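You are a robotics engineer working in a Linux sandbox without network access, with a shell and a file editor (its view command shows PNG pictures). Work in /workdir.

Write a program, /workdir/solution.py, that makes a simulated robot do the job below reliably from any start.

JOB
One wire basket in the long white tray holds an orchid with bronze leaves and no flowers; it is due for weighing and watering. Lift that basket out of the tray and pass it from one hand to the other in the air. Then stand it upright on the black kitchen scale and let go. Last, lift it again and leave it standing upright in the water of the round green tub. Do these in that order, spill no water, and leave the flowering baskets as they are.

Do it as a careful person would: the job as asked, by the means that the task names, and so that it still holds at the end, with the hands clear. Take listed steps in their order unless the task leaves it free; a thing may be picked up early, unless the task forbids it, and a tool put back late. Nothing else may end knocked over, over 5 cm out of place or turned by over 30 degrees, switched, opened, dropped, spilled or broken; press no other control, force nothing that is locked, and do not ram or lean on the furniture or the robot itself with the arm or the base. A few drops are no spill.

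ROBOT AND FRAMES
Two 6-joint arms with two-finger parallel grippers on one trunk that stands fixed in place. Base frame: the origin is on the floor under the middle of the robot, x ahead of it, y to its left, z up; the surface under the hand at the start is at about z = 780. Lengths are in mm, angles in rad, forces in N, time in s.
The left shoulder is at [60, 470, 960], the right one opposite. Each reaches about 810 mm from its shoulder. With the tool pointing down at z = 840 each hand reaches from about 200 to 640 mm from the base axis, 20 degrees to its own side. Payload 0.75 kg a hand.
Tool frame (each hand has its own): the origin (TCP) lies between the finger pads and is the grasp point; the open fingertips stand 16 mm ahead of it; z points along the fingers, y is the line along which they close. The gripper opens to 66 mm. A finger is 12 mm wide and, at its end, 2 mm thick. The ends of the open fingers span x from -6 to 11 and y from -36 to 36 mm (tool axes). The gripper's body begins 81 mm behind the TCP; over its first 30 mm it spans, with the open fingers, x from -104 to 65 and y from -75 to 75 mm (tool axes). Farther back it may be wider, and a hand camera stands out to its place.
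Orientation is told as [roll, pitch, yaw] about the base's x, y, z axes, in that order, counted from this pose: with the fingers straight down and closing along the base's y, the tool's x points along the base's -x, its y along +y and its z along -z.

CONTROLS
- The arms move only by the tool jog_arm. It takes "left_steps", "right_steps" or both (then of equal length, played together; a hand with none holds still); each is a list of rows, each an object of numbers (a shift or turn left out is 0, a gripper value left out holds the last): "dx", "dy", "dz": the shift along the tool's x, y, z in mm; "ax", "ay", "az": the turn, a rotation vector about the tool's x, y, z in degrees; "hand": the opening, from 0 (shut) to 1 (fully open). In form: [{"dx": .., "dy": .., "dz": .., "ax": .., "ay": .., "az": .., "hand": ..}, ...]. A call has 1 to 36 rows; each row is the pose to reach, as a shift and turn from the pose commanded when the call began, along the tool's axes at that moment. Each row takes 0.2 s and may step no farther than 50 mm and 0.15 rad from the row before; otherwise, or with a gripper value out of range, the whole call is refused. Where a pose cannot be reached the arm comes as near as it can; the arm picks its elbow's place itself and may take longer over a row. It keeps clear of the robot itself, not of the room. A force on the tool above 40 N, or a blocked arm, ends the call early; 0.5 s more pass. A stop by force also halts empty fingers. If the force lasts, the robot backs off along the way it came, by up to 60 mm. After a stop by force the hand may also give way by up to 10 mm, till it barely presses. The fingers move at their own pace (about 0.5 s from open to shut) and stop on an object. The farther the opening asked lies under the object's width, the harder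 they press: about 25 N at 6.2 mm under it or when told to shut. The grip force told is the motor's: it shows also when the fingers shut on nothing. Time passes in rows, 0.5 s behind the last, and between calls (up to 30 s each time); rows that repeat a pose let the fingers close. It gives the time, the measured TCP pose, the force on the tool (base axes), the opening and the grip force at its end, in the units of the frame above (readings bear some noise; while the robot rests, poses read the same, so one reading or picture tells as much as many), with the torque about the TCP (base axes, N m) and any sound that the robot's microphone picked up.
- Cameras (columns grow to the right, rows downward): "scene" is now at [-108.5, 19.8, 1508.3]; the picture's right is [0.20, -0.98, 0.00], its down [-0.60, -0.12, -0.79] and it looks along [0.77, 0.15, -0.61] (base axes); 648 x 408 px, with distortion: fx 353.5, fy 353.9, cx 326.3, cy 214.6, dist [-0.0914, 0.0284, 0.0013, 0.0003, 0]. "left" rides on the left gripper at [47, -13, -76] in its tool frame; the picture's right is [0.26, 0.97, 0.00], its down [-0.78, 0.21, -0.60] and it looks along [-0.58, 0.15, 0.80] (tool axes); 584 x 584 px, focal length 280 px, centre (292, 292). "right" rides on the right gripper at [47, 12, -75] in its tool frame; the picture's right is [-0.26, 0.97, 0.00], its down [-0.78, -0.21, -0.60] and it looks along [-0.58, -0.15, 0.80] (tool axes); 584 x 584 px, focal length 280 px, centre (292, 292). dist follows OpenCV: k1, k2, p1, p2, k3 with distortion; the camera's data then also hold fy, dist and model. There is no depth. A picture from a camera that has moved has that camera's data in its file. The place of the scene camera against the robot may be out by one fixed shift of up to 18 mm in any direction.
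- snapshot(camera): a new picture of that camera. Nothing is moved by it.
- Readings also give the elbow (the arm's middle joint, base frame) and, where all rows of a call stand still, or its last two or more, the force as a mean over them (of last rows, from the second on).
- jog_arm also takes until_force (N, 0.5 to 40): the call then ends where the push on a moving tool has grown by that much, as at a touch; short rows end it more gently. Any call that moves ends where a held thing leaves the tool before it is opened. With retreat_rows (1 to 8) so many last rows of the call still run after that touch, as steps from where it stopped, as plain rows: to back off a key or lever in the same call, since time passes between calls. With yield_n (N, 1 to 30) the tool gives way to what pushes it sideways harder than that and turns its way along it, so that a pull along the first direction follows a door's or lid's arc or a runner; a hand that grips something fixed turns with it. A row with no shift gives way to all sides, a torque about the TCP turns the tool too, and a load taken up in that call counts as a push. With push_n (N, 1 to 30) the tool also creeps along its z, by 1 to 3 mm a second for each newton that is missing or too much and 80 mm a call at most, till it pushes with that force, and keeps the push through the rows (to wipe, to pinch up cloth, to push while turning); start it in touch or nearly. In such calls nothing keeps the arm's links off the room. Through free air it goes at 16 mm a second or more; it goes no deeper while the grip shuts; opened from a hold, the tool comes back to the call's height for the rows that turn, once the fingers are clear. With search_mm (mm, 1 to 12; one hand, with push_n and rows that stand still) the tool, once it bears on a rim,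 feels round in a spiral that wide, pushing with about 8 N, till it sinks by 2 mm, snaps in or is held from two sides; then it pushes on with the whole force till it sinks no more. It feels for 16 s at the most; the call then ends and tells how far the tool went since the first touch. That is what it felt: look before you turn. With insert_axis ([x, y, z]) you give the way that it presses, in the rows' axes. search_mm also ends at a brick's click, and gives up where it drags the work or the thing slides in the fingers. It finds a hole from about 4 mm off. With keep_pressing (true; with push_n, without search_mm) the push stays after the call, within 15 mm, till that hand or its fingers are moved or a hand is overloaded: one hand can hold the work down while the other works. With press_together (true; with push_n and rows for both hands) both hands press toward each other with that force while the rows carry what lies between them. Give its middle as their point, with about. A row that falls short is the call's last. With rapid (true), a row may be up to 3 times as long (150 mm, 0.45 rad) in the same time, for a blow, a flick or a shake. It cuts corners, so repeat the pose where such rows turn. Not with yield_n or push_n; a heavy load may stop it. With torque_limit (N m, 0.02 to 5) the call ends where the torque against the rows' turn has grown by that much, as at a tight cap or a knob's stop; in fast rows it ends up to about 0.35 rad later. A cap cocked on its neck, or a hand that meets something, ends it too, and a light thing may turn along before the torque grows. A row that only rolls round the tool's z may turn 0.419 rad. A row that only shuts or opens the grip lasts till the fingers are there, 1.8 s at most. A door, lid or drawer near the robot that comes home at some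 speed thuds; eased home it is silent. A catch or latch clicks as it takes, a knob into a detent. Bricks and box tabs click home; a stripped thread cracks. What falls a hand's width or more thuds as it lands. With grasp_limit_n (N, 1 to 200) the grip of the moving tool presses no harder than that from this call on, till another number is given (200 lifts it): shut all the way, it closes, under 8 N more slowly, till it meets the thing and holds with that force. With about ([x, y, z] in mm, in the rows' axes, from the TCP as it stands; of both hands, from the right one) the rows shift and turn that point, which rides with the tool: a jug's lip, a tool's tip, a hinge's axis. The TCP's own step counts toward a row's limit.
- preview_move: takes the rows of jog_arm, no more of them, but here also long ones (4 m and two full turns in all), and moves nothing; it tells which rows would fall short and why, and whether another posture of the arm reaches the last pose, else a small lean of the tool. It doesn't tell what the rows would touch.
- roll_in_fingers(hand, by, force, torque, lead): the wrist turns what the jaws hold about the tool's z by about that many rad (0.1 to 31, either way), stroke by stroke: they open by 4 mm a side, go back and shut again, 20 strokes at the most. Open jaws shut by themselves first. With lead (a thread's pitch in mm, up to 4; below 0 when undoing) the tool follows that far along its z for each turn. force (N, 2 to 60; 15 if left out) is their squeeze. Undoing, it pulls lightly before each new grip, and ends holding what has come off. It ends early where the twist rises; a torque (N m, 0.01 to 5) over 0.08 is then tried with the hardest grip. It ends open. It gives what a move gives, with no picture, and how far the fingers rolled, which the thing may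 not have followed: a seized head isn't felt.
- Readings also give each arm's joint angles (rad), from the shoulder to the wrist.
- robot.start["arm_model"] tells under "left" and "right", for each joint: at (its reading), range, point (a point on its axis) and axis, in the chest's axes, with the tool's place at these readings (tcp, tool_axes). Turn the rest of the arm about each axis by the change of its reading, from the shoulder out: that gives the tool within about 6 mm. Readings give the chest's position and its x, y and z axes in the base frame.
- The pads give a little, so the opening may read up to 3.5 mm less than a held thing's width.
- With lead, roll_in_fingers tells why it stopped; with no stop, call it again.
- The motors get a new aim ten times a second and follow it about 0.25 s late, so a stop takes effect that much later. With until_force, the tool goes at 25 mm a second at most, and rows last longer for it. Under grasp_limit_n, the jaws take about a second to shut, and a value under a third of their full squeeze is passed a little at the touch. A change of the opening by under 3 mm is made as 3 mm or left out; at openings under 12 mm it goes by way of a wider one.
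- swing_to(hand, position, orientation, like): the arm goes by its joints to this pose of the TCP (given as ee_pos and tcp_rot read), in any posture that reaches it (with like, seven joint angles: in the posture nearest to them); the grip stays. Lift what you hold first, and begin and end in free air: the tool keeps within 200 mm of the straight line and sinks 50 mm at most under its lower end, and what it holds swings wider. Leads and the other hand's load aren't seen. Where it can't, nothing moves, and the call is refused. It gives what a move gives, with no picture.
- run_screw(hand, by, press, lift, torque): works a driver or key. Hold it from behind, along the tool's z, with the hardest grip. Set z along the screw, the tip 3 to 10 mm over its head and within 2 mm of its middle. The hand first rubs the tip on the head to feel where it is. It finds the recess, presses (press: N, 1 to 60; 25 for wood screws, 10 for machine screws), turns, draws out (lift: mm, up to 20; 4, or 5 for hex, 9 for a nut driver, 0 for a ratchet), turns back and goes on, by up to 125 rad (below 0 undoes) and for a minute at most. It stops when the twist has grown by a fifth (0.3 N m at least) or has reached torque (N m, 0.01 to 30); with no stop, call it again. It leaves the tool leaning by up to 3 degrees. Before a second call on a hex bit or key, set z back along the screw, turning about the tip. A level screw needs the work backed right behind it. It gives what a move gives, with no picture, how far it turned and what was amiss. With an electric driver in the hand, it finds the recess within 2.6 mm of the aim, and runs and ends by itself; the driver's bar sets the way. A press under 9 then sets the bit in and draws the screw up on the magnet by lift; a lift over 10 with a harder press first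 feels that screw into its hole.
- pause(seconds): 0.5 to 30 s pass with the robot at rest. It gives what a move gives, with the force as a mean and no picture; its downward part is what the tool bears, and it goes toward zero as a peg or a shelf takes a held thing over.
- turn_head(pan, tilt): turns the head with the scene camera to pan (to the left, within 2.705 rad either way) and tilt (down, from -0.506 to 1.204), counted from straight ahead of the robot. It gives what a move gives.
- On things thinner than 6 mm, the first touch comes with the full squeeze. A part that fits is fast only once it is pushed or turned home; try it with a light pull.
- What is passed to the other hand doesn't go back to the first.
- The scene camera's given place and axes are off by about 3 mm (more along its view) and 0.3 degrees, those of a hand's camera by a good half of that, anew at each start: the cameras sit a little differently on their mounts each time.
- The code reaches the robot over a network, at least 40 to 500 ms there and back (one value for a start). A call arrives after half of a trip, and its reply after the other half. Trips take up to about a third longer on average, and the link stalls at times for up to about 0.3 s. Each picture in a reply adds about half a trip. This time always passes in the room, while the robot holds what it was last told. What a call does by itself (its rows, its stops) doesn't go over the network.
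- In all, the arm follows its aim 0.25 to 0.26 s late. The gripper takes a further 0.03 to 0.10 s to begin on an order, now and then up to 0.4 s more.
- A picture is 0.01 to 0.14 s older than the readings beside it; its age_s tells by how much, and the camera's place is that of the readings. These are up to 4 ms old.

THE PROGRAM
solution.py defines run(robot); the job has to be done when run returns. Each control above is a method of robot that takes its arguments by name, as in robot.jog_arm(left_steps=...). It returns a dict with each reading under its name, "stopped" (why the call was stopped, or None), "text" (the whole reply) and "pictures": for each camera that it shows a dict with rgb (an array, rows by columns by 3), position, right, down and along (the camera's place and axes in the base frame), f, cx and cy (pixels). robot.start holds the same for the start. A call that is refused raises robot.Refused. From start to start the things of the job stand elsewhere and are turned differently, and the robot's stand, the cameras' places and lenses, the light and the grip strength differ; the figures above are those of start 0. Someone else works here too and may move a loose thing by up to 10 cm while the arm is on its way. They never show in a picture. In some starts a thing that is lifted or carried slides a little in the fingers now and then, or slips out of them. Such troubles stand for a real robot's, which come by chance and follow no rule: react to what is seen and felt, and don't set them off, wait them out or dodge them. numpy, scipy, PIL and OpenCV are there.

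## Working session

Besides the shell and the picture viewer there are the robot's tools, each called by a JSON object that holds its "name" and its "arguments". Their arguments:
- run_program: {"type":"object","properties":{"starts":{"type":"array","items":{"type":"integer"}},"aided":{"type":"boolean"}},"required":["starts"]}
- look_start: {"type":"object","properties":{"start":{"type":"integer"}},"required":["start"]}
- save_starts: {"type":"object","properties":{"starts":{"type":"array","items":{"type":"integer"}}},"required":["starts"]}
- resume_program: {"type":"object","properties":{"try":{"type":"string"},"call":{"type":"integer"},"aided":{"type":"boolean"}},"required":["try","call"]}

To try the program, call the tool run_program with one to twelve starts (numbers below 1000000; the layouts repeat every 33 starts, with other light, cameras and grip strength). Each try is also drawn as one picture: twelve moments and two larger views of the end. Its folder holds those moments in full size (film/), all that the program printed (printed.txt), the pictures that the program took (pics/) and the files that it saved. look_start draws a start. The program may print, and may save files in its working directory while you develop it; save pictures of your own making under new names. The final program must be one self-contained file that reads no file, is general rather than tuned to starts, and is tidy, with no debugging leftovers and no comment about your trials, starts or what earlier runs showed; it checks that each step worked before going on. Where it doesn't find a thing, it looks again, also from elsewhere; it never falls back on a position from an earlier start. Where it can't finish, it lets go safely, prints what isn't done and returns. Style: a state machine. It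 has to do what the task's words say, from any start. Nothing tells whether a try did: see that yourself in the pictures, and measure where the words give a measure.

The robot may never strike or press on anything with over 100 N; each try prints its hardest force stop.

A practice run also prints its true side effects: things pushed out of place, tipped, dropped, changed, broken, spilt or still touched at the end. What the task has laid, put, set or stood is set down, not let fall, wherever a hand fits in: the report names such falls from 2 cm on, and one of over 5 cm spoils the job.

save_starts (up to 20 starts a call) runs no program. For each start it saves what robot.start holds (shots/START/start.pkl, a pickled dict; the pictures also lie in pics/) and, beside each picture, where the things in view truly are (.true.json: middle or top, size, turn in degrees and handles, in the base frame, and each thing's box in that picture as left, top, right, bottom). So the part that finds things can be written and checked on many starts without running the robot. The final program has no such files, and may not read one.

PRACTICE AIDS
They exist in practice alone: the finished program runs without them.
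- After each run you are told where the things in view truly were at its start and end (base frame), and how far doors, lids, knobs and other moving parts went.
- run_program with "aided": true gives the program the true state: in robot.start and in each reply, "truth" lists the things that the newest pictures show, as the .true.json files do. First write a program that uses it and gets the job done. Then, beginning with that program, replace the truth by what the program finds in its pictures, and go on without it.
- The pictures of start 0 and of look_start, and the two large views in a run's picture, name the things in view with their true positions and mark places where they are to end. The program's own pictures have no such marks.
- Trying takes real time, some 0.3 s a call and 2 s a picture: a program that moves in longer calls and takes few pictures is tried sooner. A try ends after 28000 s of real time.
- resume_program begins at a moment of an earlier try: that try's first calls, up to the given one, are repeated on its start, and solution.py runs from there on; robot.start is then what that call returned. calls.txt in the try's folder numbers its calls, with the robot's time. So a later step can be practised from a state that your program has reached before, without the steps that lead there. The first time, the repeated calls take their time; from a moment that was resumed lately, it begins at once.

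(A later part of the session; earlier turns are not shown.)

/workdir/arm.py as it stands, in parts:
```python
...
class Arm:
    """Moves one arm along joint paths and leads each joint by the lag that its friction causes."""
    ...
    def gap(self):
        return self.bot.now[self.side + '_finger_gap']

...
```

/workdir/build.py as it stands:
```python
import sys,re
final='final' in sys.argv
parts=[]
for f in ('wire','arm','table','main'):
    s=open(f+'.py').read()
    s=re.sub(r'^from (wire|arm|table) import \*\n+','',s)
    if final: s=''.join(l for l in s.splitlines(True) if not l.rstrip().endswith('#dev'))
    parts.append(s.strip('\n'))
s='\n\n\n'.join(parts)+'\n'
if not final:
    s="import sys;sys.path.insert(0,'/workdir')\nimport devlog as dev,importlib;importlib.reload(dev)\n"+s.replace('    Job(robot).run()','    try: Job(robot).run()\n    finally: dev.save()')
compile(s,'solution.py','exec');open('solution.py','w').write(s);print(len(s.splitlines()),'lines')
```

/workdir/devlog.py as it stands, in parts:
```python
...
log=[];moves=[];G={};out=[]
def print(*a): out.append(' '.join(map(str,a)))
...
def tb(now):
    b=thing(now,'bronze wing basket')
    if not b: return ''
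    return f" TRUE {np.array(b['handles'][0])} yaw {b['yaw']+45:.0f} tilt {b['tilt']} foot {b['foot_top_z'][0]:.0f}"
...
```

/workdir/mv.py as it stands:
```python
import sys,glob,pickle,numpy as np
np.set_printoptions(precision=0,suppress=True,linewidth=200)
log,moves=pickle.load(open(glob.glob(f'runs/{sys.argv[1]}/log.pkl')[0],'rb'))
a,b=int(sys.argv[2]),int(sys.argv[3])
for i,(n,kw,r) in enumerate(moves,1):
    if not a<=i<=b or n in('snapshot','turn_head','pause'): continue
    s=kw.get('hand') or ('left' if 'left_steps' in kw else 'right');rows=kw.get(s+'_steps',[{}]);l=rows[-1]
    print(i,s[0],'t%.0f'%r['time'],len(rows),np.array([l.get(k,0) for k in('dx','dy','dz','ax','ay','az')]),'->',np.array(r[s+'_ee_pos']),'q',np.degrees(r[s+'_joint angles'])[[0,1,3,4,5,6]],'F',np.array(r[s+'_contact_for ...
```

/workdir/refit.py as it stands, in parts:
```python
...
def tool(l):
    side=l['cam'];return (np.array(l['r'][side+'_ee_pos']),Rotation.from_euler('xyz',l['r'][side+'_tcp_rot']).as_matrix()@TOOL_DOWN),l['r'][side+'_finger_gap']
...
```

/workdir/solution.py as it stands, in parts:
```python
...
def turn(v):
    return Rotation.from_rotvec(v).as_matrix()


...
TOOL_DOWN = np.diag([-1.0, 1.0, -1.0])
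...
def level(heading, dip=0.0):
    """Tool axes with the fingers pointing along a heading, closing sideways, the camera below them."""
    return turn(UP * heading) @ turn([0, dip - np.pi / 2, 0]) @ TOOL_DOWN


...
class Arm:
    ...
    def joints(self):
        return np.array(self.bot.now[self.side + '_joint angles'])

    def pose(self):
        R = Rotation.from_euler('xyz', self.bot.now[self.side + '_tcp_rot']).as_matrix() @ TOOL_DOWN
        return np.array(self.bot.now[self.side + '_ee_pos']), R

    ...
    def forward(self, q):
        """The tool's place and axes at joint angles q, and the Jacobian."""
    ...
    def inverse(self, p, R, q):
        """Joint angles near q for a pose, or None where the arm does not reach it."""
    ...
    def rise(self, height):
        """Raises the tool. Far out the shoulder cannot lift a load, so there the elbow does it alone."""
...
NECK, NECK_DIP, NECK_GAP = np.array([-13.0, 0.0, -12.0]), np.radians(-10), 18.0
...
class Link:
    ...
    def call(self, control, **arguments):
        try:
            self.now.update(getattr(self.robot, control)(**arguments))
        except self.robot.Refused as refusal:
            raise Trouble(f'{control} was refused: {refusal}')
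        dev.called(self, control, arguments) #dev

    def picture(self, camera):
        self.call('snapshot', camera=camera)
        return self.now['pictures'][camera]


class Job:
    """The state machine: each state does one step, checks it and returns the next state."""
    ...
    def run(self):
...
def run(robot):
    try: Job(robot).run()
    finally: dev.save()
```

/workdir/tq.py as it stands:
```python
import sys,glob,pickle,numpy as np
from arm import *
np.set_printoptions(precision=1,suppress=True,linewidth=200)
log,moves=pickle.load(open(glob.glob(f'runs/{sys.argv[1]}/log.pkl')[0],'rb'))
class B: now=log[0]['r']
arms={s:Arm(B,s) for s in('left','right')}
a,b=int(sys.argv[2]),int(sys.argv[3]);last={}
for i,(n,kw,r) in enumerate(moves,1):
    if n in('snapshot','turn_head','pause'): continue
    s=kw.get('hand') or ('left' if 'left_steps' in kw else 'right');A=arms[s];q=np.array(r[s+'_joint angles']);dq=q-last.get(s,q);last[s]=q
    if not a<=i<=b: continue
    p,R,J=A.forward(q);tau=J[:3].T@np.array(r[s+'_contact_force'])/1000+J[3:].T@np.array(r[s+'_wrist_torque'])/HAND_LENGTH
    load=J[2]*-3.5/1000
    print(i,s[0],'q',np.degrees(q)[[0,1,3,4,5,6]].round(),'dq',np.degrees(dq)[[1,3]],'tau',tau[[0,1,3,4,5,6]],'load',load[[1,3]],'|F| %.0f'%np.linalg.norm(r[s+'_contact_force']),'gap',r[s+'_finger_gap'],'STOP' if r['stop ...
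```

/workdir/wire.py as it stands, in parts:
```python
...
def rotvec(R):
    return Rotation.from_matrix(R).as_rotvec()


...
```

```bash
cd /workdir && python3 tq.py 015_start19 14 40; echo; python3 tq.py 015_start8 20 36; echo; python3 mv.py 015_start10 14 19; python3 mv.py 015_start10 97 102
```

```text
14 l q [ 11.  61.  50. -43. -41.  41.] dq [  9.8 -20.4] tau [ 1.5 -5.1 -0.9 -0.1 -3.4  0.1] load [2.6 1.6] |F| 28 gap 66.1 
16 l q [ 11.  62.  49. -45. -40.  42.] dq [ 0.4 -1.3] tau [ 1.8 -3.6 -0.8 -0.1 -2.5  0.1] load [2.6 1.6] |F| 19 gap 66.1 
17 l q [ 11.  62.  49. -45. -41.  42.] dq [0.1 0. ] tau [-0.3  1.7  0.9 -0.1  0.9 -0. ] load [2.6 1.6] |F| 3 gap 66.1 
19 l q [ 11.  62.  49. -44. -41.  39.] dq [-0.1  0. ] tau [-2.8 -0.1 -1.7  0.2  1.6 -0.5] load [2.6 1.6] |F| 19 gap 22.8 
20 l q [ 11.  64.  28. -70. -29.  71.] dq [  2.3 -20.9] tau [-0.3 14.8  8.1 -1.6  2.6 -0.1] load [2.7 1.7] |F| 28 gap 20.3 
21 l q [ 11.  65.  21. -83. -27.  86.] dq [ 1.3 -6.9] tau [-0.5 17.7 10.5 -1.9  1.1  0. ] load [2.7 1.7] |F| 24 gap 20.3 
22 l q [ 11.  65.  22. -83. -29.  84.] dq [-0.2  1.1] tau [ 0.9 -1.1 -0.6 -0.1 -0.7 -0.2] load [2.7 1.7] |F| 4 gap 20.3 STOP
23 l q [ 11.  65.  22. -83. -32.  84.] dq [0.1 0.3] tau [-1.1  0.6  0.2 -0.2  0.3 -0.2] load [2.7 1.6] |F| 3 gap 20.3 STOP
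24 l q [ 11.  66.  21. -85. -35.  87.] dq [ 0.7 -1.5] tau [ 1.4 -3.4 -1.8  0.2 -1.7 -0.2] load [2.7 1.6] |F| 13 gap 20.3 STOP
25 l q [ 11.  65.  23. -82. -37.  85.] dq [-0.5  2.3] tau [ 1.2 -1.1 -0.3 -0.1 -1.8 -0.2] load [2.6 1.6] |F| 14 gap 20.3 STOP
26 l q [ 11.  65.  25. -81. -38.  82.] dq [-0.7  1.7] tau [-0.4  2.   1.  -0.4  0.4 -0.2] load [2.6 1.6] |F| 6 gap 20.3 STOP
27 l q [ 11.  65.  25. -81. -40.  82.] dq [0.  0.4] tau [-0.7 -0.4 -0.1 -0.1 -0.6 -0.1] load [2.6 1.6] |F| 5 gap 20.3 STOP
28 l q [ 11.  65.  25. -81. -42.  82.] dq [-0.1  0.2] tau [-0.4  0.  -0.1 -0.1  0.1 -0.2] load [2.6 1.6] |F| 3 gap 20.3 STOP
29 l q [ 11.  65.  23. -82. -46.  84.] dq [ 0.9 -2.7] tau [ 1.1 -0.9 -0.4 -0.  -1.  -0.1] load [2.6 1.5] |F| 5 gap 20.3 STOP
30 l q [ 11.  66.  20. -83. -48.  86.] dq [ 0.9 -2.8] tau [-1.1  1.3  0.6 -0.3  0.7 -0.1] load [2.6 1.5] |F| 6 gap 20.3 STOP
31 l q [ 11.  66.  22. -83. -50.  85.] dq [-0.5  2.1] tau [ 2.6 -0.2  0.2 -0.1 -2.9  0. ] load [2.5 1.5] |F| 17 gap 20.3 STOP
32 l q [ 11.  66.  21. -83. -53.  87.] dq [ 0.3 -1.1] tau [ 0.9  0.6  0.4 -0.3 -1.1 -0.1] load [2.5 1.5] |F| 5 gap 20.3 STOP
33 l q [ 11.  67.  19. -83. -57.  88.] dq [ 0.7 -1.9] tau [ 1.1  0.2  0.2 -0.3 -1.4 -0.1] load [2.5 1.4] |F| 7 gap 20.3 STOP
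34 l q [ 11.  67.  17. -83. -60.  89.] dq [ 0.5 -1.5] tau [ 1.3 -1.  -0.5  0.  -1.3 -0.1] load [2.4 1.4] |F| 6 gap 20.3 STOP
35 l q [ 11.  67.  18. -83. -65.  89.] dq [0.  0.4] tau [-1.   1.6  0.9 -0.4  0.4 -0.1] load [2.4 1.3] |F| 4 gap 20.3 STOP
36 l q [ 11.  67.  18. -82. -76.  91.] dq [0.  0.1] tau [ 1.   2.4  1.3 -0.8 -1.8 -0. ] load [2.3 1.2] |F| 9 gap 20.3 STOP
37 l q [ 11.  67.  18. -82. -75.  91.] dq [-0.2  0. ] tau [-2.6  2.8  1.5 -0.4  2.3  0. ] load [2.3 1.2] |F| 11 gap 20.3 STOP
38 l q [ 11.  66.  20. -81. -76.  89.] dq [-0.7  2.4] tau [ 2.5  1.8  1.1 -1.  -2.2 -0.1] load [2.3 1.2] |F| 14 gap 20.3 
39 l q [ 11.  66.  15. -82. -76.  93.] dq [-0.1 -5.4] tau [ 2.1 -2.1 -1.2  0.6 -2.6  0. ] load [2.2 1.2] |F| 12 gap 20.3 
40 l q [ 11.  71.  17. -82. -75.  92.] dq [4.6 1.9] tau [-2.1 11.8  6.3 -3.3  2.7 -0.1] load [2.3 1.2] |F| 21 gap 20.3 

20 l q [ -0.  59.  50. -43. -37.  40.] dq [0.  0.5] tau [-0.9  4.5  1.2  0.   1.6  0. ] load [2.6 1.6] |F| 17 gap 66.1 
22 l q [ -0.  58.  50. -43. -37.  40.] dq [-0.1  0.2] tau [-1.4  0.2 -1.4  0.4  1.  -0.1] load [2.6 1.6] |F| 16 gap 20.4 
23 l q [ -0.  59.  34. -65. -27.  67.] dq [  0.7 -16.6] tau [-0.1  5.4  3.8 -0.6 -0.2  0.1] load [2.7 1.7] |F| 12 gap 20.4 
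24 l q [ -0.  59.  32. -70. -26.  72.] dq [ 0.1 -1.8] tau [-0.7  8.4  5.2 -0.8  0.5  0. ] load [2.7 1.7] |F| 11 gap 20.4 
25 l q [ -0.  59.  30. -73. -26.  75.] dq [ 0.  -1.9] tau [-0.3  7.7  4.6 -0.7  0.4  0.1] load [2.7 1.7] |F| 10 gap 20.4 
26 l q [ -0.  59.  29. -83. -64.  88.] dq [-0.2 -0.8] tau [ 3.6 -0.4  0.6 -0.3 -3.8  0. ] load [2.4 1.4] |F| 20 gap 20.4 STOP
27 l q [ -0.  59.  28. -84. -69.  89.] dq [-0.1 -1. ] tau [-2.3  1.1  0.   0.4  2.   0.1] load [2.3 1.3] |F| 13 gap 20.4 STOP
28 l q [ -0.  59.  28. -84. -74.  90.] dq [-0.2 -0.6] tau [-2.5  2.   0.5  0.1  2.3  0.1] load [2.2 1.2] |F| 14 gap 20.4 STOP
29 l q [ -0.  50.  27. -86. -73.  97.] dq [-8.7 -0.6] tau [-3.9  7.7  3.4 -1.5  3.1  0. ] load [2.1 1.2] |F| 20 gap 20.4 
30 l q [ -0.  50.  43. -81. -75.  81.] dq [-0.5 16. ] tau [-2.   0.5 -0.4  0.3  1.8  0. ] load [2.2 1.2] |F| 9 gap 20.4 
31 l q [ -0.  43.  43. -83. -74.  88.] dq [-6.6 -0.4] tau [-3.1  7.7  3.  -1.2  2.9  0. ] load [2.1 1.2] |F| 18 gap 20.4 
32 l q [ -0.  43.  54. -80. -76.  76.] dq [-0.2 11.3] tau [-1.  -0.3 -0.6  0.4  1.2  0. ] load [2.1 1.2] |F| 5 gap 20.4 
33 l q [ -0.  36.  54. -82. -75.  83.] dq [-7.3  0.1] tau [-5.3  6.9  1.   0.1  4.8  0. ] load [2.  1.2] |F| 27 gap 20.4 
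34 l q [ -0.  36.  65. -79. -77.  72.] dq [ 0.3 11. ] tau [-0.5 -0.1 -0.6  0.3  1.   0. ] load [2.  1.2] |F| 5 gap 20.4 
36 l q [  5.  26.  84. -73. -70.  62.] dq [-9.7 18.6] tau [-4.7  6.9  0.5  0.3  3.8  0. ] load [1.9 1.3] |F| 22 gap 20.4 

14 l t23 5 [ 9.  2. 45.  0.  0.  0.] -> [ 783.  348. 1002.] q [ 15.  53.  62.  35. -40. -32.] F [-21.   5.   3.] gap 66.0  
15 l t24 3 [-23.   2.   2.  -0.  -2.  -1.] -> [ 784.  350. 1005.] q [ 15.  53.  62.  34. -41. -31.] F [-2. -0. -2.] gap 66.0  
17 l t27 3 [0 0 0 0 0 0] -> [ 783.  351. 1007.] q [ 15.  53.  62.  34. -41. -31.] F [ 1. -0. -0.] gap 31.5  
18 l t28 3 [0 0 0 0 0 0] -> [ 783.  351. 1008.] q [ 15.  53.  62.  34. -41. -31.] F [ 8. -3. -2.] gap 65.5  
19 l t32 15 [ -20.   -4. -110.    1.    0.   -0.] -> [ 675.  336. 1001.] q [ 20.  36.  96.  32. -58. -24.] F [16. -5. -7.] gap 65.5  
97 r t153 3 [-8. -1.  4.  0. -1.  0.] -> [ 412.   91. 1009.] q [ 64.  39.  88.  28. -51. -23.] F [-1. -4. -7.] gap 66.0  
99 r t155 3 [0 0 0 0 0 0] -> [ 412.   92. 1010.] q [ 64.  39.  87.  28. -51. -23.] F [ 0.  2. -2.] gap 27.4  
100 r t158 11 [-121.    1.   23.   -0.   -0.   -0.] -> [ 412.   93. 1118.] q [ 64.  29.  82.  38. -37. -36.] F [ -1.  -0. -12.] gap 27.2  
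101 r t159 3 [-13.  -1.   1.   0.  -1.   0.] -> [ 412.   92. 1130.] q [ 64.  28.  81.  38. -37. -37.] F [ -1.   0. -13.] gap 27.2  
102 r t161 7 [  6. -56. -23.  -0.   1.  -1.] -> [ 436.   38. 1128.] q [ 58.  22.  92.  27. -37. -25.] F [11. 19. -5.] gap 27.2  
```

```bash
cd /workdir && python3 - <<'E'
import json,glob
for s in (19,8,18):
    for f in glob.glob(f'shots/{s}/pics/*scene*.true.json')+glob.glob(f'shots/{s}/*scene*.true.json'):
        d=json.load(open(f));d=d if isinstance(d,list) else d.get('things',d)
        for t in d:
            if 'tray' in t['name'] or 'basket' in t['name']: print(s,{k:v for k,v in t.items() if k!='box'})
E
cat exp3.py | head -60
```

```text
19 {'name': 'bronze wing basket', 'centre': [768.0, 283.0, 914.0], 'size': [104.0, 104.0, 259.0], 'yaw': -50.0, 'tilt': 0, 'foot_top_z': [784.0, 1043.0], 'handles': [[770.0, 274.0, 1007.0]]}
8 {'name': 'bronze wing basket', 'centre': [797.0, 372.0, 914.0], 'size': [104.0, 104.0, 259.0], 'yaw': -140.0, 'tilt': 0, 'foot_top_z': [784.0, 1043.0], 'handles': [[789.0, 370.0, 1007.0]]}
18 {'name': 'bronze wing basket', 'centre': [802.0, 364.0, 914.0], 'size': [104.0, 104.0, 259.0], 'yaw': -174.0, 'tilt': 0, 'foot_top_z': [784.0, 1043.0], 'handles': [[794.0, 366.0, 1007.0]]}
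import sys;sys.path.insert(0,'/workdir')
from exp2 import *
rad=np.radians
ALL=1.5
NECK=np.array([-13.,0,-12]);PITCH=rad(-10)
RING=np.array([35.,0,-8]);DIP=rad(15)
def run(robot):
    B=Bot(robot)
    try: job(B)
    finally: B.save()
def setdown(B,A,z_pred,tag):
    p,R=A.pose();p=p.copy()
    for dz in np.arange(20,-26,-7.5):
        p[2]=z_pred+dz
        q=A.inverse(p,R,A.joints())
        if dz==20: A.move(p,R,step=15);lag=A.joints()-A.aim_joints
        else: A.play([q-lag]*3,{})
        B.diag(A,f'{tag} {dz}',p);b=B.tb()
        if b and b['foot_top_z'][0]<(799 if tag=='scale' else 785.5) and b['tilt']<3:
            if locals().get('hit'): break
            hit=True
def neck(B,A,S,h):
    R=level(h,PITCH);u=level(h)[:,2]
    for back in (100,45,0,0):
        p=S.place-R@NECK-back*u
        A.move(p,R,within=1.5 if back==0 else None);B.diag(A,'at',p)
        S=B.see(A,S.place,S.axes,30,tag=f'back{back}')
    A.grip(18/66);B.tb('shut')
    return B.see(A,S.place,S.axes,10,.4,tag='shut'),R
def held(B,A,S,was,tag):
    p,R=A.pose();M=R@was[1].T
    return B.see(A,p+M@(S.place-was[0]),M@S.axes,12,.3,.15,tag=tag),(p,R)
def job(B):
    L,Rt=B.L,B.R
    b=B.thing('bronze wing basket');k=np.array(b['handles'][0]);yaw=rad(b['yaw']+45)
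    pan=np.array(B.thing('kitchen scale pan')['top']);tub=np.array(B.thing('soak tub')['top'])
    print('pan',pan,'tub',tub)
    h0=bearing(k-L.shoulder)
    h=h0+np.clip(wrap(yaw+np.pi/4-h0,np.pi/2),-.35,.35);print('head',np.degrees([h0,h,yaw,wrap(yaw+np.pi/4-h,np.pi/2)]))
    R=level(h,PITCH);u=level(h)[:,2]
    L.swing(k-200*u+120*UP,level(h))
    Rt.swing(np.array([400,-220,1130.]),level(rad(60),DIP))
    S,R=neck(B,L,Sight(k,turn(UP*yaw),0,0),h);was=L.pose()
    top=L.pose()[0][2]+80
    for i in range(5):
        q=L.joints();poses=[]
        if L.pose()[0][2]>top-6: break
        while not poses or poses[-1][0][2]<top:
            q=q.copy();q[ELBOW]-=.025
            p,Rq,_=L.forward(q);poses.append((p+HAND_LENGTH*(R[:,2]-Rq[:,2]),R))
        try: L.through(poses)
        except Trouble: pass
        B.diag(L,'lifted',poses[-1][0])
    B.tb('lifted')
    S,was=held(B,L,S,was,'lifted')
    ring=wrap(bearing(S.axes[:,0])-rad(12)-h-np.pi,np.pi)   # ring plane relative to straight opposite
    spread=np.pi+np.clip(ring,rad(-47),rad(25));print('ring',np.degrees([ring,spread]))
    hl=-spread/2
    for goal in (h0-.1,h0-.7,-np.pi/2):
      for i in range(4):
```

View /workdir/runs/015_start19/film.png

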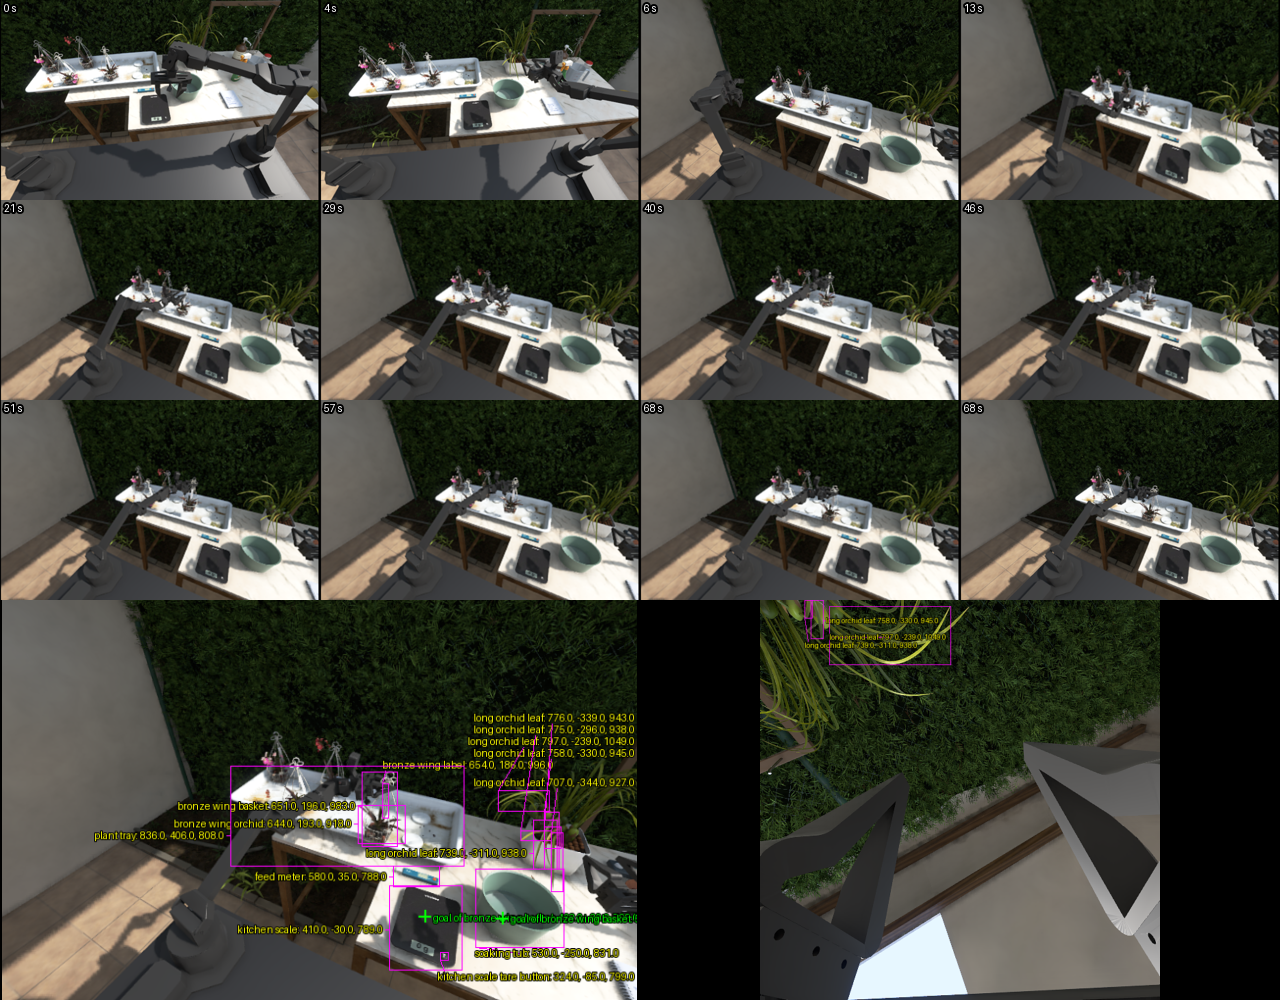

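```bash
cd /workdir && cat >> devlog.py <<'E'
class Replay:
    """Answers the first n calls from a logged run, then goes to the robot."""
    def __init__(s,robot,run,n):
        s.r,s.n,s.i=robot,n,0;s.log,s.moves=pickle.load(open(f'/workdir/runs/{run}/log.pkl','rb'));s.Refused=robot.Refused
        s.start=dict(s.log[0]['r']);st=pickle.load(open(f'/workdir/shots/{run.split("start")[1]}/start.pkl','rb'));s.start={**s.start,**st}
    def __getattr__(s,name):
        def f(**kw):
            s.i+=1
            if s.i>s.n: return getattr(s.r,name)(**kw)
            n,k,r=s.moves[s.i-1];assert n==name,(s.i,n,name);r=dict(r)
            for l in s.log:
                if l['call']==s.i: r['pictures']={l['cam']:l['pic']};r['truth']=l['truth']
            return r
        return f
E
cat > mkx.py <<'E'
# usage: mkx.py RUN N [xpfile]: dev build that replays N calls of RUN, with an optional patch file appended
import sys,os
os.system('python3 build.py')
s=open('solution.py').read().replace('try: Job(robot).run()',f'try: Job(dev.Replay(robot,{sys.argv[1]!r},{sys.argv[2]})).run()')
if len(sys.argv)>3: s+='\n'+open(sys.argv[3]).read()
open('solution.py','w').write(s)
E
cat > xp1.py <<'E'
np.set_printoptions(precision=0,suppress=True,linewidth=200)
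def rep(job,tag):
    n=job.bot.now;A=job.left
    print(tag,A.pose()[0],np.degrees(A.joints())[[0,1,3,4,5,6]],'aim',np.degrees(A.aim_joints)[[1,3]],np.array(n['left_contact_force']),(n['stopped'] or '')[:60])
def swing(job,q):
    A=job.left;p,R,_=A.forward(q)
    angles=Rotation.from_matrix(R@TOOL_DOWN.T@turn([0,1e-4,0])).as_euler('xyz')
    try: job.bot.call('swing_to',hand='left',position=p.tolist(),orientation=angles.tolist(),like=q.tolist())
    except Trouble as t: print(t);return
    if job.bot.now['stopped']: A.aim,A.aim_joints=A.pose(),A.joints()
    else: A.aim,A.aim_joints=(p,R),q
def lift(job):
    A=job.left;rep(job,'start');A.rise(70);rep(job,'risen')
    p,R=A.pose()
    goal=np.array([620,230,p[2]+15]);Rg=level(np.radians(-60),NECK_DIP)
    for i in range(4):
        q=A.inverse(goal,Rg,A.joints()+[0,-.3,0,.6,0,0,0]);t=job.bot.now['time'];swing(job,q);rep(job,'swung %.1f'%(job.bot.now['time']-t))
        if not job.bot.now['stopped']: break
    job.bot.picture('scene');print(dev.tb(job.bot.now))
Job.lift=lift
E
python3 mkx.py 015_start19 19 xp1.py
```

```text
980 lines
```

{"name": "resume_program", "arguments": {"try": "015_start19", "call": 19, "aided": true}}

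```text
start 19: the program ran to its end; ended at 55 s after 6 calls; force stops 2, the hardest at 40 N; side effects: basket bronze is still touched; picture: runs/016_start19/film.png
truly, at the start (base frame, mm): bronze wing basket middle [768.0, 283.0, 914.0], turned -50.0 degrees; kitchen scale pan top [428.0, -30.0, 798.0], turned -90.0 degrees; soak tub top [530.0, -250.0, 784.0], turned -90.0 degrees; kitchen scale tare button middle [324.0, -85.0, 799.0], slid to -0.0 (shut 0.0, open 2.0); kitchen scale middle [410.0, -30.0, 789.0], turned -90.0 degrees; soaking tub middle [530.0, -250.0, 831.0], turned -90.0 degrees; feed meter key middle [580.0, -26.0, 797.0], slid to -0.0 (shut 0.0, open 2.0); feed meter middle [580.0, 35.0, 788.0], turned -90.0 degrees; lava stone middle [718.0, 617.0, 829.0], turned -105.0 degrees
truly, at the end (base frame, mm): bronze wing basket middle [624.0, 244.0, 970.0], turned -59.0 degrees; kitchen scale pan top [428.0, -30.0, 798.0], turned -90.0 degrees; soak tub top [530.0, -250.0, 784.0], turned -90.0 degrees; bronze wing label middle [628.0, 240.0, 985.0], turned to -2.9 degrees (shut -35.0, open 50.0); bronze wing orchid middle [628.0, 224.0, 908.0], turned -59.0 degrees; soaking tub middle [530.0, -250.0, 831.0], turned -90.0 degrees; feed meter middle [580.0, 35.0, 788.0], turned -90.0 degrees; plant tray middle [809.0, 406.0, 808.0], turned -95.0 degrees; long orchid leaf middle [707.0, -344.0, 927.0], turned to -0.0 degrees (shut -60.0, open 70.0); long orchid leaf middle [739.0, -311.0, 938.0], turned to 0.0 degrees (shut -60.0, open 70.0); rose skirt label middle [748.0, 577.0, 930.0], turned to -0.4 degrees (shut -35.0, open 50.0); long orchid leaf middle [758.0, -330.0, 945.0], turned to 0.0 degrees (shut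 -60.0, open 70.0); long orchid leaf middle [797.0, -239.0, 1049.0], turned to -0.0 degrees (shut -60.0, open 70.0); long orchid leaf middle [775.0, -296.0, 938.0], turned to 0.0 degrees (shut -60.0, open 70.0); long orchid leaf middle [776.0, -339.0, 943.0], turned to 0.1 degrees (shut -60.0, open 70.0); lava stone middle [737.0, 569.0, 830.0], turned 150.0 degrees
truly, parts that move: kitchen scale tare button slides from 0 (shut) to 2 (open) mm: -0 at the start, -0 to -0 on the way, -0 at the end; feed meter key slides from 0 (shut) to 2 (open) mm: -0 at the start, -0 to -0 on the way, -0 at the end; long orchid leaf turns from -60 (shut) to 70 (open) degrees: -0 at the start, -0 to -0 on the way, -0 at the end; long orchid leaf turns from -60 (shut) to 70 (open) degrees: 0 at the start, 0 to 0 on the way, 0 at the end; long orchid leaf turns from -60 (shut) to 70 (open) degrees: 0 at the start, 0 to 0 on the way, 0 at the end; long orchid leaf turns from -60 (shut) to 70 (open) degrees: -0 at the start, -0 to -0 on the way, -0 at the end; long orchid leaf turns from -60 (shut) to 70 (open) degrees: 0 at the start, 0 to 0 on the way, 0 at the end; long orchid leaf turns from -60 (shut) to 70 (open) degrees: 0.1 at the start, 0.1 to 0.1 on the way, 0.1 at the end
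start [778. 241. 983.] [ 11.  62.  49. -44. -41.  39.] aim [59. 49.] [19. -2.  0.] 
risen [ 799.  236. 1047.] [ 11.  63.  31. -65. -30.  65.] aim [59. 31.] [ -2.   0. -12.] 
swung 1.2 [ 790.  232. 1023.] [ 11.  62.  37. -62. -34.  61.] aim [62. 37.] [-19.   5.  -1.] stopped (left hand): the force on the tool passed its limit 
swung 1.2 [774. 227. 988.] [ 10.  60.  45. -62. -38.  59.] aim [60. 45.] [-27.   8.   1.] stopped (left hand): the force on the tool passed its limit 
swung 2.1 [ 626.  231. 1031.] [  8.  35.  89. -59. -64.  48.] aim [32. 89.] [20. -4. -9.] 
 TRUE [ 622.  261. 1062.] yaw -14 tilt 16 foot 827
```

```bash
cd /workdir && cat > fk.py <<'E'
import sys,glob,pickle,numpy as np
from arm import *
np.set_printoptions(precision=2,suppress=True,linewidth=200)
for run in ('015_start19','015_start8'):
    log,moves=pickle.load(open(f'runs/{run}/log.pkl','rb'))
    class B: now=dict(log[0]['r'])
    A=Arm(B,'left')
    for i in (8,14,20,21,26,30,36):
        B.now.update(moves[i-1][2]);p,R,_=A.forward(A.joints());P,RR=A.pose()
        print(i,p-P,np.degrees(rotvec(R@RR.T)))
print(A.points-A.shoulder,A.axes,A.zero,A.tool[0]-A.shoulder)
E
python3 fk.py; python3 fmodel.py 2>&1 | head -3
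```

```text
8 [ 0.18  0.15 -0.95] [-0.02  0.07  0.1 ]
14 [-0.    0.34  0.14] [-0.06 -0.02 -0.11]
20 [-0.24 -0.34  0.53] [-0.02 -0.04 -0.12]
21 [-0.13 -0.12  0.2 ] [-0.04 -0.04  0.03]
26 [ 0.29 -0.16 -0.11] [ 0.03 -0.08  0.11]
30 [ 0.01 -0.11 -0.13] [ 0.08 -0.04 -0.01]
36 [ 0.18  0.05 -0.13] [-0.02  0.08 -0.05]
8 [0.49 0.38 0.45] [-0.04 -0.1   0.04]
14 [0.11 0.24 0.19] [ 0.07 -0.01 -0.01]
20 [ 0.12 -0.33 -0.63] [ 0.03  0.07 -0.  ]
21 [ 0.12 -0.33 -0.63] [ 0.03  0.07 -0.  ]
26 [-0.41 -0.88  0.95] [-0.   -0.04 -0.09]
30 [ 0.03  0.18 -0.19] [ 0.09  0.05 -0.09]
36 [0.06 0.5  0.27] [ 0.05 -0.05 -0.03]
[[  0.    0.  -48.1]
 [  0.    0.    0. ]
 [  0.    0.    0. ]
 [ 41.2  54.3 298.2]
 [160.1 211.1 333.9]
 [219.6 289.4 351.8]
 [218.2 288.1 247. ]] [[ 0.    0.   -1.  ]
 [-0.8   0.6   0.  ]
 [ 0.    0.    0.  ]
 [-0.8   0.6   0.  ]
 [-0.59 -0.78 -0.18]
 [-0.8   0.6   0.  ]
 [ 0.01  0.01  1.  ]] [-0.92  0.03  0.    1.36 -0.    1.77 -0.92] [217.1 286.9 152.1]
36
[23.63 27.18 23.01  9.32 43.1   4.   -0.22  0.21  0.    0.  ] [11.82  4.93  4.5   1.11  2.59  2.74]
[ 22.17 106.28] [-0.18  0.14 -0.6 ] [3.3 0.  5.3] [0.45 0.23 0.42]
```

```bash
cd /workdir && cat > fdata.py <<'E'
from arm import *
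import pickle,glob
J6=[0,1,3,4,5,6]
def load(run):
    log,moves=pickle.load(open(f'runs/{run}/log.pkl','rb'))
    class b: now=pickle.load(open(f'shots/{run.split("start")[1]}/start.pkl','rb'))
    A={k:Arm(b,k) for k in('left','right')};out=[];prev={}
    for i,(n,kw,o) in enumerate(moves,1):
        b.now.update(o)
        for k,a in A.items():
            if n=='swing_to' and kw['hand']==k: a.aim=(np.array(kw['position']),Rotation.from_euler('xyz',kw['orientation']).as_matrix()@TOOL_DOWN)
            elif k+'_steps' in kw:
                r=kw[k+'_steps'][-1];g=lambda *n:np.array([r.get(x,0) for x in n])
                a.aim=(a.aim[0]+a.aim[1]@g('dx','dy','dz'),a.aim[1]@turn(np.radians(g('ax','ay','az'))))
            else: continue
            q=a.joints();dq=q-prev.get(k,q);prev[k]=q
            if o['stopped'] or 'out of reach' in o['text']: a.aim=a.pose();continue
            qc=a.inverse(*a.aim,q)
            if qc is None: continue
            J=a.forward(q)[2][:,J6].copy();J[:3]/=1000;J[3:]/=200
            out.append(dict(run=run,i=i,k=k,q=q[J6],dq=dq[J6],d=(qc-q)[J6],J=J,F=np.array(o[k+'_contact_force']),M=np.array(o[k+'_wrist_torque']),gap=a.gap(),p=a.pose()[0]-a.shoulder))
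    return out
if __name__=='__main__':
    D=[]
    for d in sorted(glob.glob('runs/01[2-5]_*')): D+=load(d[5:])
    pickle.dump(D,open('fdata.pkl','wb'));print(len(D))
E
python3 fdata.py; python3 - <<'E'
import pickle,numpy as np
np.set_printoptions(precision=1,suppress=True,linewidth=200)
D=pickle.load(open('/workdir/fdata.pkl','rb'))
for x in D:
    if x['run'] in('015_start19','015_start8') and x['k']=='left' and x['i']<42:
        print(x['i'],np.degrees(x['q']).round(),'dq',np.degrees(x['dq']).round(),'d',np.degrees(x['d']),'F',x['F'].round(),'M',x['M'],'JvF',x['J'][:3].T@x['F'])
E
```

```text
1996
7 [ 14. -19. 137.   0. -26.   0.] dq [0. 0. 0. 0. 0. 0.] d [ 0.5 -1.8 -0.1  0.   0.  -0.1] F [14. -3.  0.] M [0.  0.4 0.1] JvF [-0.3  2.  -2.3  0.1 -0.2 -0. ]
8 [ 14.  31. 107.   0. -58.  -0.] dq [  1.  50. -30.   0. -32.  -0.] d [ 0.1 -0.  -1.1 -0.1 -0.4  0.1] F [-12.   4.   7.] M [ 0.1  0.5 -0. ] JvF [-0.3 -4.9 -0.4  0.1 -1.9 -0. ]
10 [  6.  44.  86. -38. -58.  28.] dq [ -8.  13. -20. -38.   0.  28.] d [-0.2 -0.2 -0.8 -0.  -0.6  0. ] F [-16.   0.   6.] M [0.2 0.3 0.3] JvF [ 2.5 -3.8  0.4 -0.8 -2.2 -0. ]
12 [  9.  51.  70. -39. -50.  33.] dq [  2.   8. -16.  -1.   8.   4.] d [ 0.2 -0.1 -1.1 -0.   0.1  0.1] F [-20.   3.   5.] M [-0.2 -0.3 -0.2] JvF [ 1.9 -3.8  0.4 -0.6 -2.4 -0. ]
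14 [ 11.  61.  50. -43. -41.  41.] dq [  2.  10. -20.  -5.   9.   8.] d [ 0.2 -0.6 -0.4  0.1 -0.  -0.1] F [-26.   7.   6.] M [-0.2 -0.2 -0.2] JvF [ 1.3 -4.9 -0.6 -0.3 -3.  -0. ]
16 [ 11.  62.  49. -45. -40.  42.] dq [-0.  0. -1. -1.  1.  1.] d [-0.  -0.8 -0.2  0.4 -0.1 -0.3] F [-18.   4.   4.] M [-0.2 -0.2 -0.2] JvF [ 1.6 -3.3 -0.5 -0.2 -2.1 -0. ]
17 [ 11.  62.  49. -45. -41.  42.] dq [ 0.  0.  0.  0. -0. -0.] d [ 0.2 -2.3  0.1  0.7 -0.5 -0.5] F [ 2. -1. -2.] M [0.2 0.3 0.3] JvF [-0.   1.3  0.6 -0.1  0.4  0. ]
19 [ 11.  62.  49. -44. -41.  39.] dq [ 0. -0.  0.  1. -0. -2.] d [ 0.2 -2.2  0.1  0.  -0.2  1.9] F [19. -2.  0.] M [ 0.5 -0.3 -0.2] JvF [-3.   0.1 -1.5  0.8  1.7  0. ]
20 [ 11.  64.  28. -70. -29.  71.] dq [  0.   2. -21. -27.  12.  32.] d [-0.1 -4.7 -0.8  0.2  0.2  0.4] F [ 22.  -6. -16.] M [ 0.  -0.1 -0.1] JvF [-0.4 15.   8.3 -1.5  2.8  0. ]
21 [ 11.  65.  21. -83. -27.  86.] dq [  0.   1.  -7. -13.   2.  15.] d [-0.1 -6.1 -0.7  0.5 -0.   0.2] F [ 12.  -3. -21.] M [-0.1 -0.1 -0.2] JvF [-0.8 17.9 10.7 -2.   1.3  0. ]
38 [ 11.  66.  20. -81. -76.  89.] dq [ 0. -1.  2.  1. -1. -2.] d [-0.   0.  -0.3  0.7 -0.3 -0.4] F [-13.   2.  -5.] M [0.1 0.  0.5] JvF [ 2.9  1.7  1.1 -0.8 -2.7 -0. ]
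39 [ 11.  66.  15. -82. -76.  93.] dq [ 0. -0. -5. -1.  0.  4.] d [-0.   2.  -2.1  0.   0.3  0.8] F [-12.   3.   0.] M [-0.1 -0.1 -0.3] JvF [ 1.8 -2.1 -1.1  0.5 -2.3 -0. ]
40 [ 11.  71.  17. -82. -75.  92.] dq [ 0.  5.  2. -0.  1. -1.] d [-0.  -2.7 -1.   0.5 -0.2  0.4] F [ 13.  -4. -16.] M [ 0.  -0.1  0.3] JvF [-1.8 11.9  6.3 -3.3  2.5  0. ]
7 [  7. -19. 136.  -1. -25.   0.] dq [0. 0. 0. 0. 0. 0.] d [ 0.3 -1.4  0.1  0.6 -0.7 -0.5] F [14. -0.  1.] M [ 0.1  0.5 -0. ] JvF [-0.7  1.6 -2.5  0.1 -0.3  0. ]
8 [  8.  31. 107.  -0. -58.  -0.] dq [  0.  50. -30.   0. -33.  -1.] d [ 0.  -0.2 -0.5  0.1 -0.8  0.1] F [-14.   1.   6.] M [0.  0.3 0. ] JvF [ 0.5 -4.1  0.2 -0.1 -1.6 -0. ]
10 [ -7.  42.  87. -39. -56.  30.] dq [-15.  11. -20. -39.   1.  30.] d [-0.2 -0.2 -1.3  0.  -0.2  0.5] F [-17.  -4.   5.] M [0.  0.4 0.3] JvF [ 2.8 -3.6  0.7 -0.9 -2.2 -0. ]
12 [ -4.  50.  68. -39. -47.  35.] dq [  4.   8. -19.  -1.  10.   5.] d [ 0.2 -0.2 -1.2  0.   0.2  0.1] F [-23.  -0.   2.] M [-0.2 -0.4 -0.2] JvF [ 1.4 -2.9  1.3 -0.7 -2.2 -0. ]
14 [ -1.  59.  50. -43. -38.  41.] dq [  3.   9. -18.  -4.   9.   6.] d [ 0.3 -0.3 -1.   0.5  0.  -0.1] F [-29.   1.   4.] M [-0.1 -0.3 -0.2] JvF [ 1.2 -4.1  0.  -0.3 -2.7 -0. ]
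16 [ -0.  59.  51. -42. -38.  40.] dq [ 1.  0.  1.  1.  0. -1.] d [ 0.2 -2.2 -0.6  0.4 -0.  -0.2] F [23.  1. -6.] M [ 0.  -0.3 -0.3] JvF [-2.3  5.1  1.   0.2  2.7  0. ]
17 [ -0.  59.  51. -42. -38.  40.] dq [-0.  0. -0.  0.  0. -1.] d [-0.2 -2.3 -1.4 -0.1 -0.   0.2] F [-7.  0. -6.] M [ 0.  -0.2 -0.2] JvF [ 0.4  3.9  3.  -0.6  0.3 -0. ]
18 [ -1.  59.  49. -43. -37.  41.] dq [-0.  0. -1. -1.  0.  1.] d [-0.1 -2.4 -0.4  0.3 -0.4 -0.3] F [-6. -0. -4.] M [-0.1  0.1  0.1] JvF [ 0.5  2.8  2.2 -0.5  0.1 -0. ]
19 [ -0.  59.  50. -41. -38.  39.] dq [ 0. -0.  1.  1. -0. -1.] d [ 0.2 -2.5  0.  -0.4 -0.3  0.4] F [25. -0. -4.] M [0.2 0.4 0.2] JvF [-1.6  4.2  0.4  0.3  2.5  0. ]
20 [ -0.  59.  50. -43. -37.  40.] dq [ 0.  0.  1. -1.  0.  1.] d [ 0.1 -2.5 -0.   0.3 -0.2  0.1] F [16. -0. -6.] M [-0.1 -0.3 -0.2] JvF [-1.2  4.8  1.5 -0.   2.   0. ]
22 [ -0.  58.  50. -43. -37.  40.] dq [ 0. -0.  0.  0.  0. -0.] d [ 0.1 -2.4 -0.2  0.2 -0.2  0.4] F [16.  0.  0.] M [ 0.1 -0.1 -0.1] JvF [-1.5  0.4 -1.2  0.5  1.2  0. ]
23 [ -0.  59.  34. -65. -27.  67.] dq [  0.   1. -17. -23.  11.  26.] d [-0.1 -3.3 -1.2 -0.1 -0.1  0.5] F [-8.  1. -8.] M [-0.1 -0.2 -0.3] JvF [-0.4  5.6  4.  -0.7  0.2 -0. ]
24 [ -0.  59.  32. -70. -26.  72.] dq [ 0.  0. -2. -4.  1.  5.] d [-0.1 -3.6 -2.  -0.9  0.1  1.3] F [ -1.   2. -11.] M [-0.1 -0.3 -0.4] JvF [-1.1  8.6  5.4 -0.9  0.9  0. ]
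25 [ -0.  59.  30. -73. -26.  75.] dq [ 0.  0. -2. -3.  0.  4.] d [-0.1 -3.7 -1.4 -0.2  0.3  0.5] F [  2.   1. -10.] M [-0.1 -0.2 -0.3] JvF [-0.6  7.9  4.8 -0.8  0.8  0. ]
29 [ -0.  50.  27. -86. -73.  97.] dq [-0. -9. -1. -2.  1.  8.] d [ 0.1 -1.8 -0.9 -0.1  0.2  0.2] F [20.  1. -5.] M [-0.2 -0.1 -0.5] JvF [-4.3  7.7  3.5 -1.7  3.5  0. ]
30 [ -0.  50.  43. -81. -75.  81.] dq [  0.  -0.  16.   5.  -2. -17.] d [-0.   0.3  0.1  0.3 -0.1 -0.1] F [9. 0. 2.] M [0.1 0.1 0.1] JvF [-1.9  0.4 -0.5  0.4  1.7  0. ]
31 [ -0.  43.  43. -83. -74.  88.] dq [-0. -7. -0. -2.  1.  7.] d [ 0.1 -2.1 -0.7 -0.   0.3  0.4] F [17.  0. -6.] M [-0.2 -0.1 -0.4] JvF [-3.5  7.8  3.1 -1.5  3.3  0. ]
32 [ -0.  43.  54. -80. -76.  76.] dq [  0.  -0.  11.   3.  -1. -11.] d [-0.   0.5 -0.   0.3 -0.2 -0.2] F [ 5. -0.  2.] M [0.1 0.1 0.4] JvF [-0.6 -0.4 -0.7  0.5  0.8  0. ]
33 [ -0.  36.  54. -82. -75.  83.] dq [-0. -7.  0. -2.  1.  7.] d [ 0.1 -1.6 -0.9 -0.2  0.1  0.5] F [27.  1. -1.] M [-0.3 -0.1 -0.4] JvF [-5.7  7.   1.1 -0.2  5.3  0. ]
34 [ -0.  36.  65. -79. -77.  72.] dq [  0.   0.  11.   3.  -2. -12.] d [ 0.1  0.4  0.5  0.5 -0.1 -0.4] F [ 4. -1.  2.] M [0.2 0.1 0.3] JvF [-0.2 -0.3 -0.7  0.5  0.7  0. ]
36 [  5.  26.  84. -73. -70.  62.] dq [  6. -10.  19.   6.   6. -10.] d [ 0.2 -1.7  0.3  0.7  0.2 -0.6] F [22.  0. -6.] M [-0.1 -0.1 -0.5] JvF [-5.1  7.   0.6  0.4  4.3  0. ]
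37 [ 22.  13. 107. -52. -56.  41.] dq [ 16. -13.  23.  21.  14. -21.] d [-0.  -1.4  0.3  0.7 -0.2 -0.5] F [18. -6. -8.] M [-0.2 -0.2 -0.4] JvF [-3.2  7.   0.8  0.5  3.2  0. ]
38 [ 52.  11. 116.  -0. -47.  -1.] dq [ 31.  -2.   9.  52.   9. -42.] d [ 0.1  0.5 -0.5  0.6 -0.8  0.4] F [-8. 13. -1.] M [ 0.4  0.2 -0. ] JvF [-1.  -1.4  2.6  0.3 -0.3  0. ]
39 [ 53.  15. 118.  -0. -53.  -0.] dq [ 1.  4.  2.  0. -6.  0.] d [-0.3  0.7  0.3 -0.5 -0.9  1.2] F [ 2. -2.  5.] M [0.3 0.3 0.1] JvF [-0.1 -2.4 -2.5  0.  -0.8 -0. ]
```

```bash
cd /workdir && cat > ffit.py <<'E'
import pickle,numpy as np
np.set_printoptions(precision=1,suppress=True,linewidth=200)
D=pickle.load(open('/workdir/fdata.pkl','rb'))
import matplotlib;matplotlib.use('Agg');import matplotlib.pyplot as plt
fig,ax=plt.subplots(2,3,figsize=(15,9))
for x in D:
    J=x['J'];z=J[3:,5];z=z*np.sign(z@x['p'])
    Jw=J[:3,:3]-np.cross(J[3:,:3].T,z*.2).T
    x['tau']=Jw.T@x['F'];x['rw']=np.linalg.norm((x['p']/1000-z*.2)[:2])
S=[x for x in D if x['k']=='left']
for j in range(3):
    ax[0,j].scatter([np.degrees(x['d'][j]) for x in S],[x['tau'][j] for x in S],c=[x['rw'] for x in S],s=8,cmap='jet');ax[0,j].grid()
    ax[1,j].scatter([x['rw'] for x in S],[x['tau'][j] for x in S],c=[np.clip(np.degrees(x['dq'][j]),-1,1) for x in S],s=[30 if x['gap']<30 else 6 for x in S],cmap='coolwarm');ax[1,j].grid()
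plt.tight_layout();plt.savefig('v/a.png',dpi=80)
for x in D:
    if x['k']=='left' and x['gap']<30 and np.degrees(x['q'][2])<45: print(x['run'][2:],x['i'],np.degrees(x['q'])[[1,2,4]].round(),'dq',np.degrees(x['dq'])[1:3],'d',np.degrees(x['d'])[1:3],'F',x['F'].round(),'tau',x['tau'][1:],'r %.0f'%np.linalg.norm(x['p'][:2]))
E
python3 ffit.py
```

```text
Traceback (most recent call last):
  File "/workdir/ffit.py", line 4, in <module>
    import matplotlib;matplotlib.use('Agg');import matplotlib.pyplot as plt
    ^^^^^^^^^^^^^^^^^
ModuleNotFoundError: No module named 'matplotlib'
```

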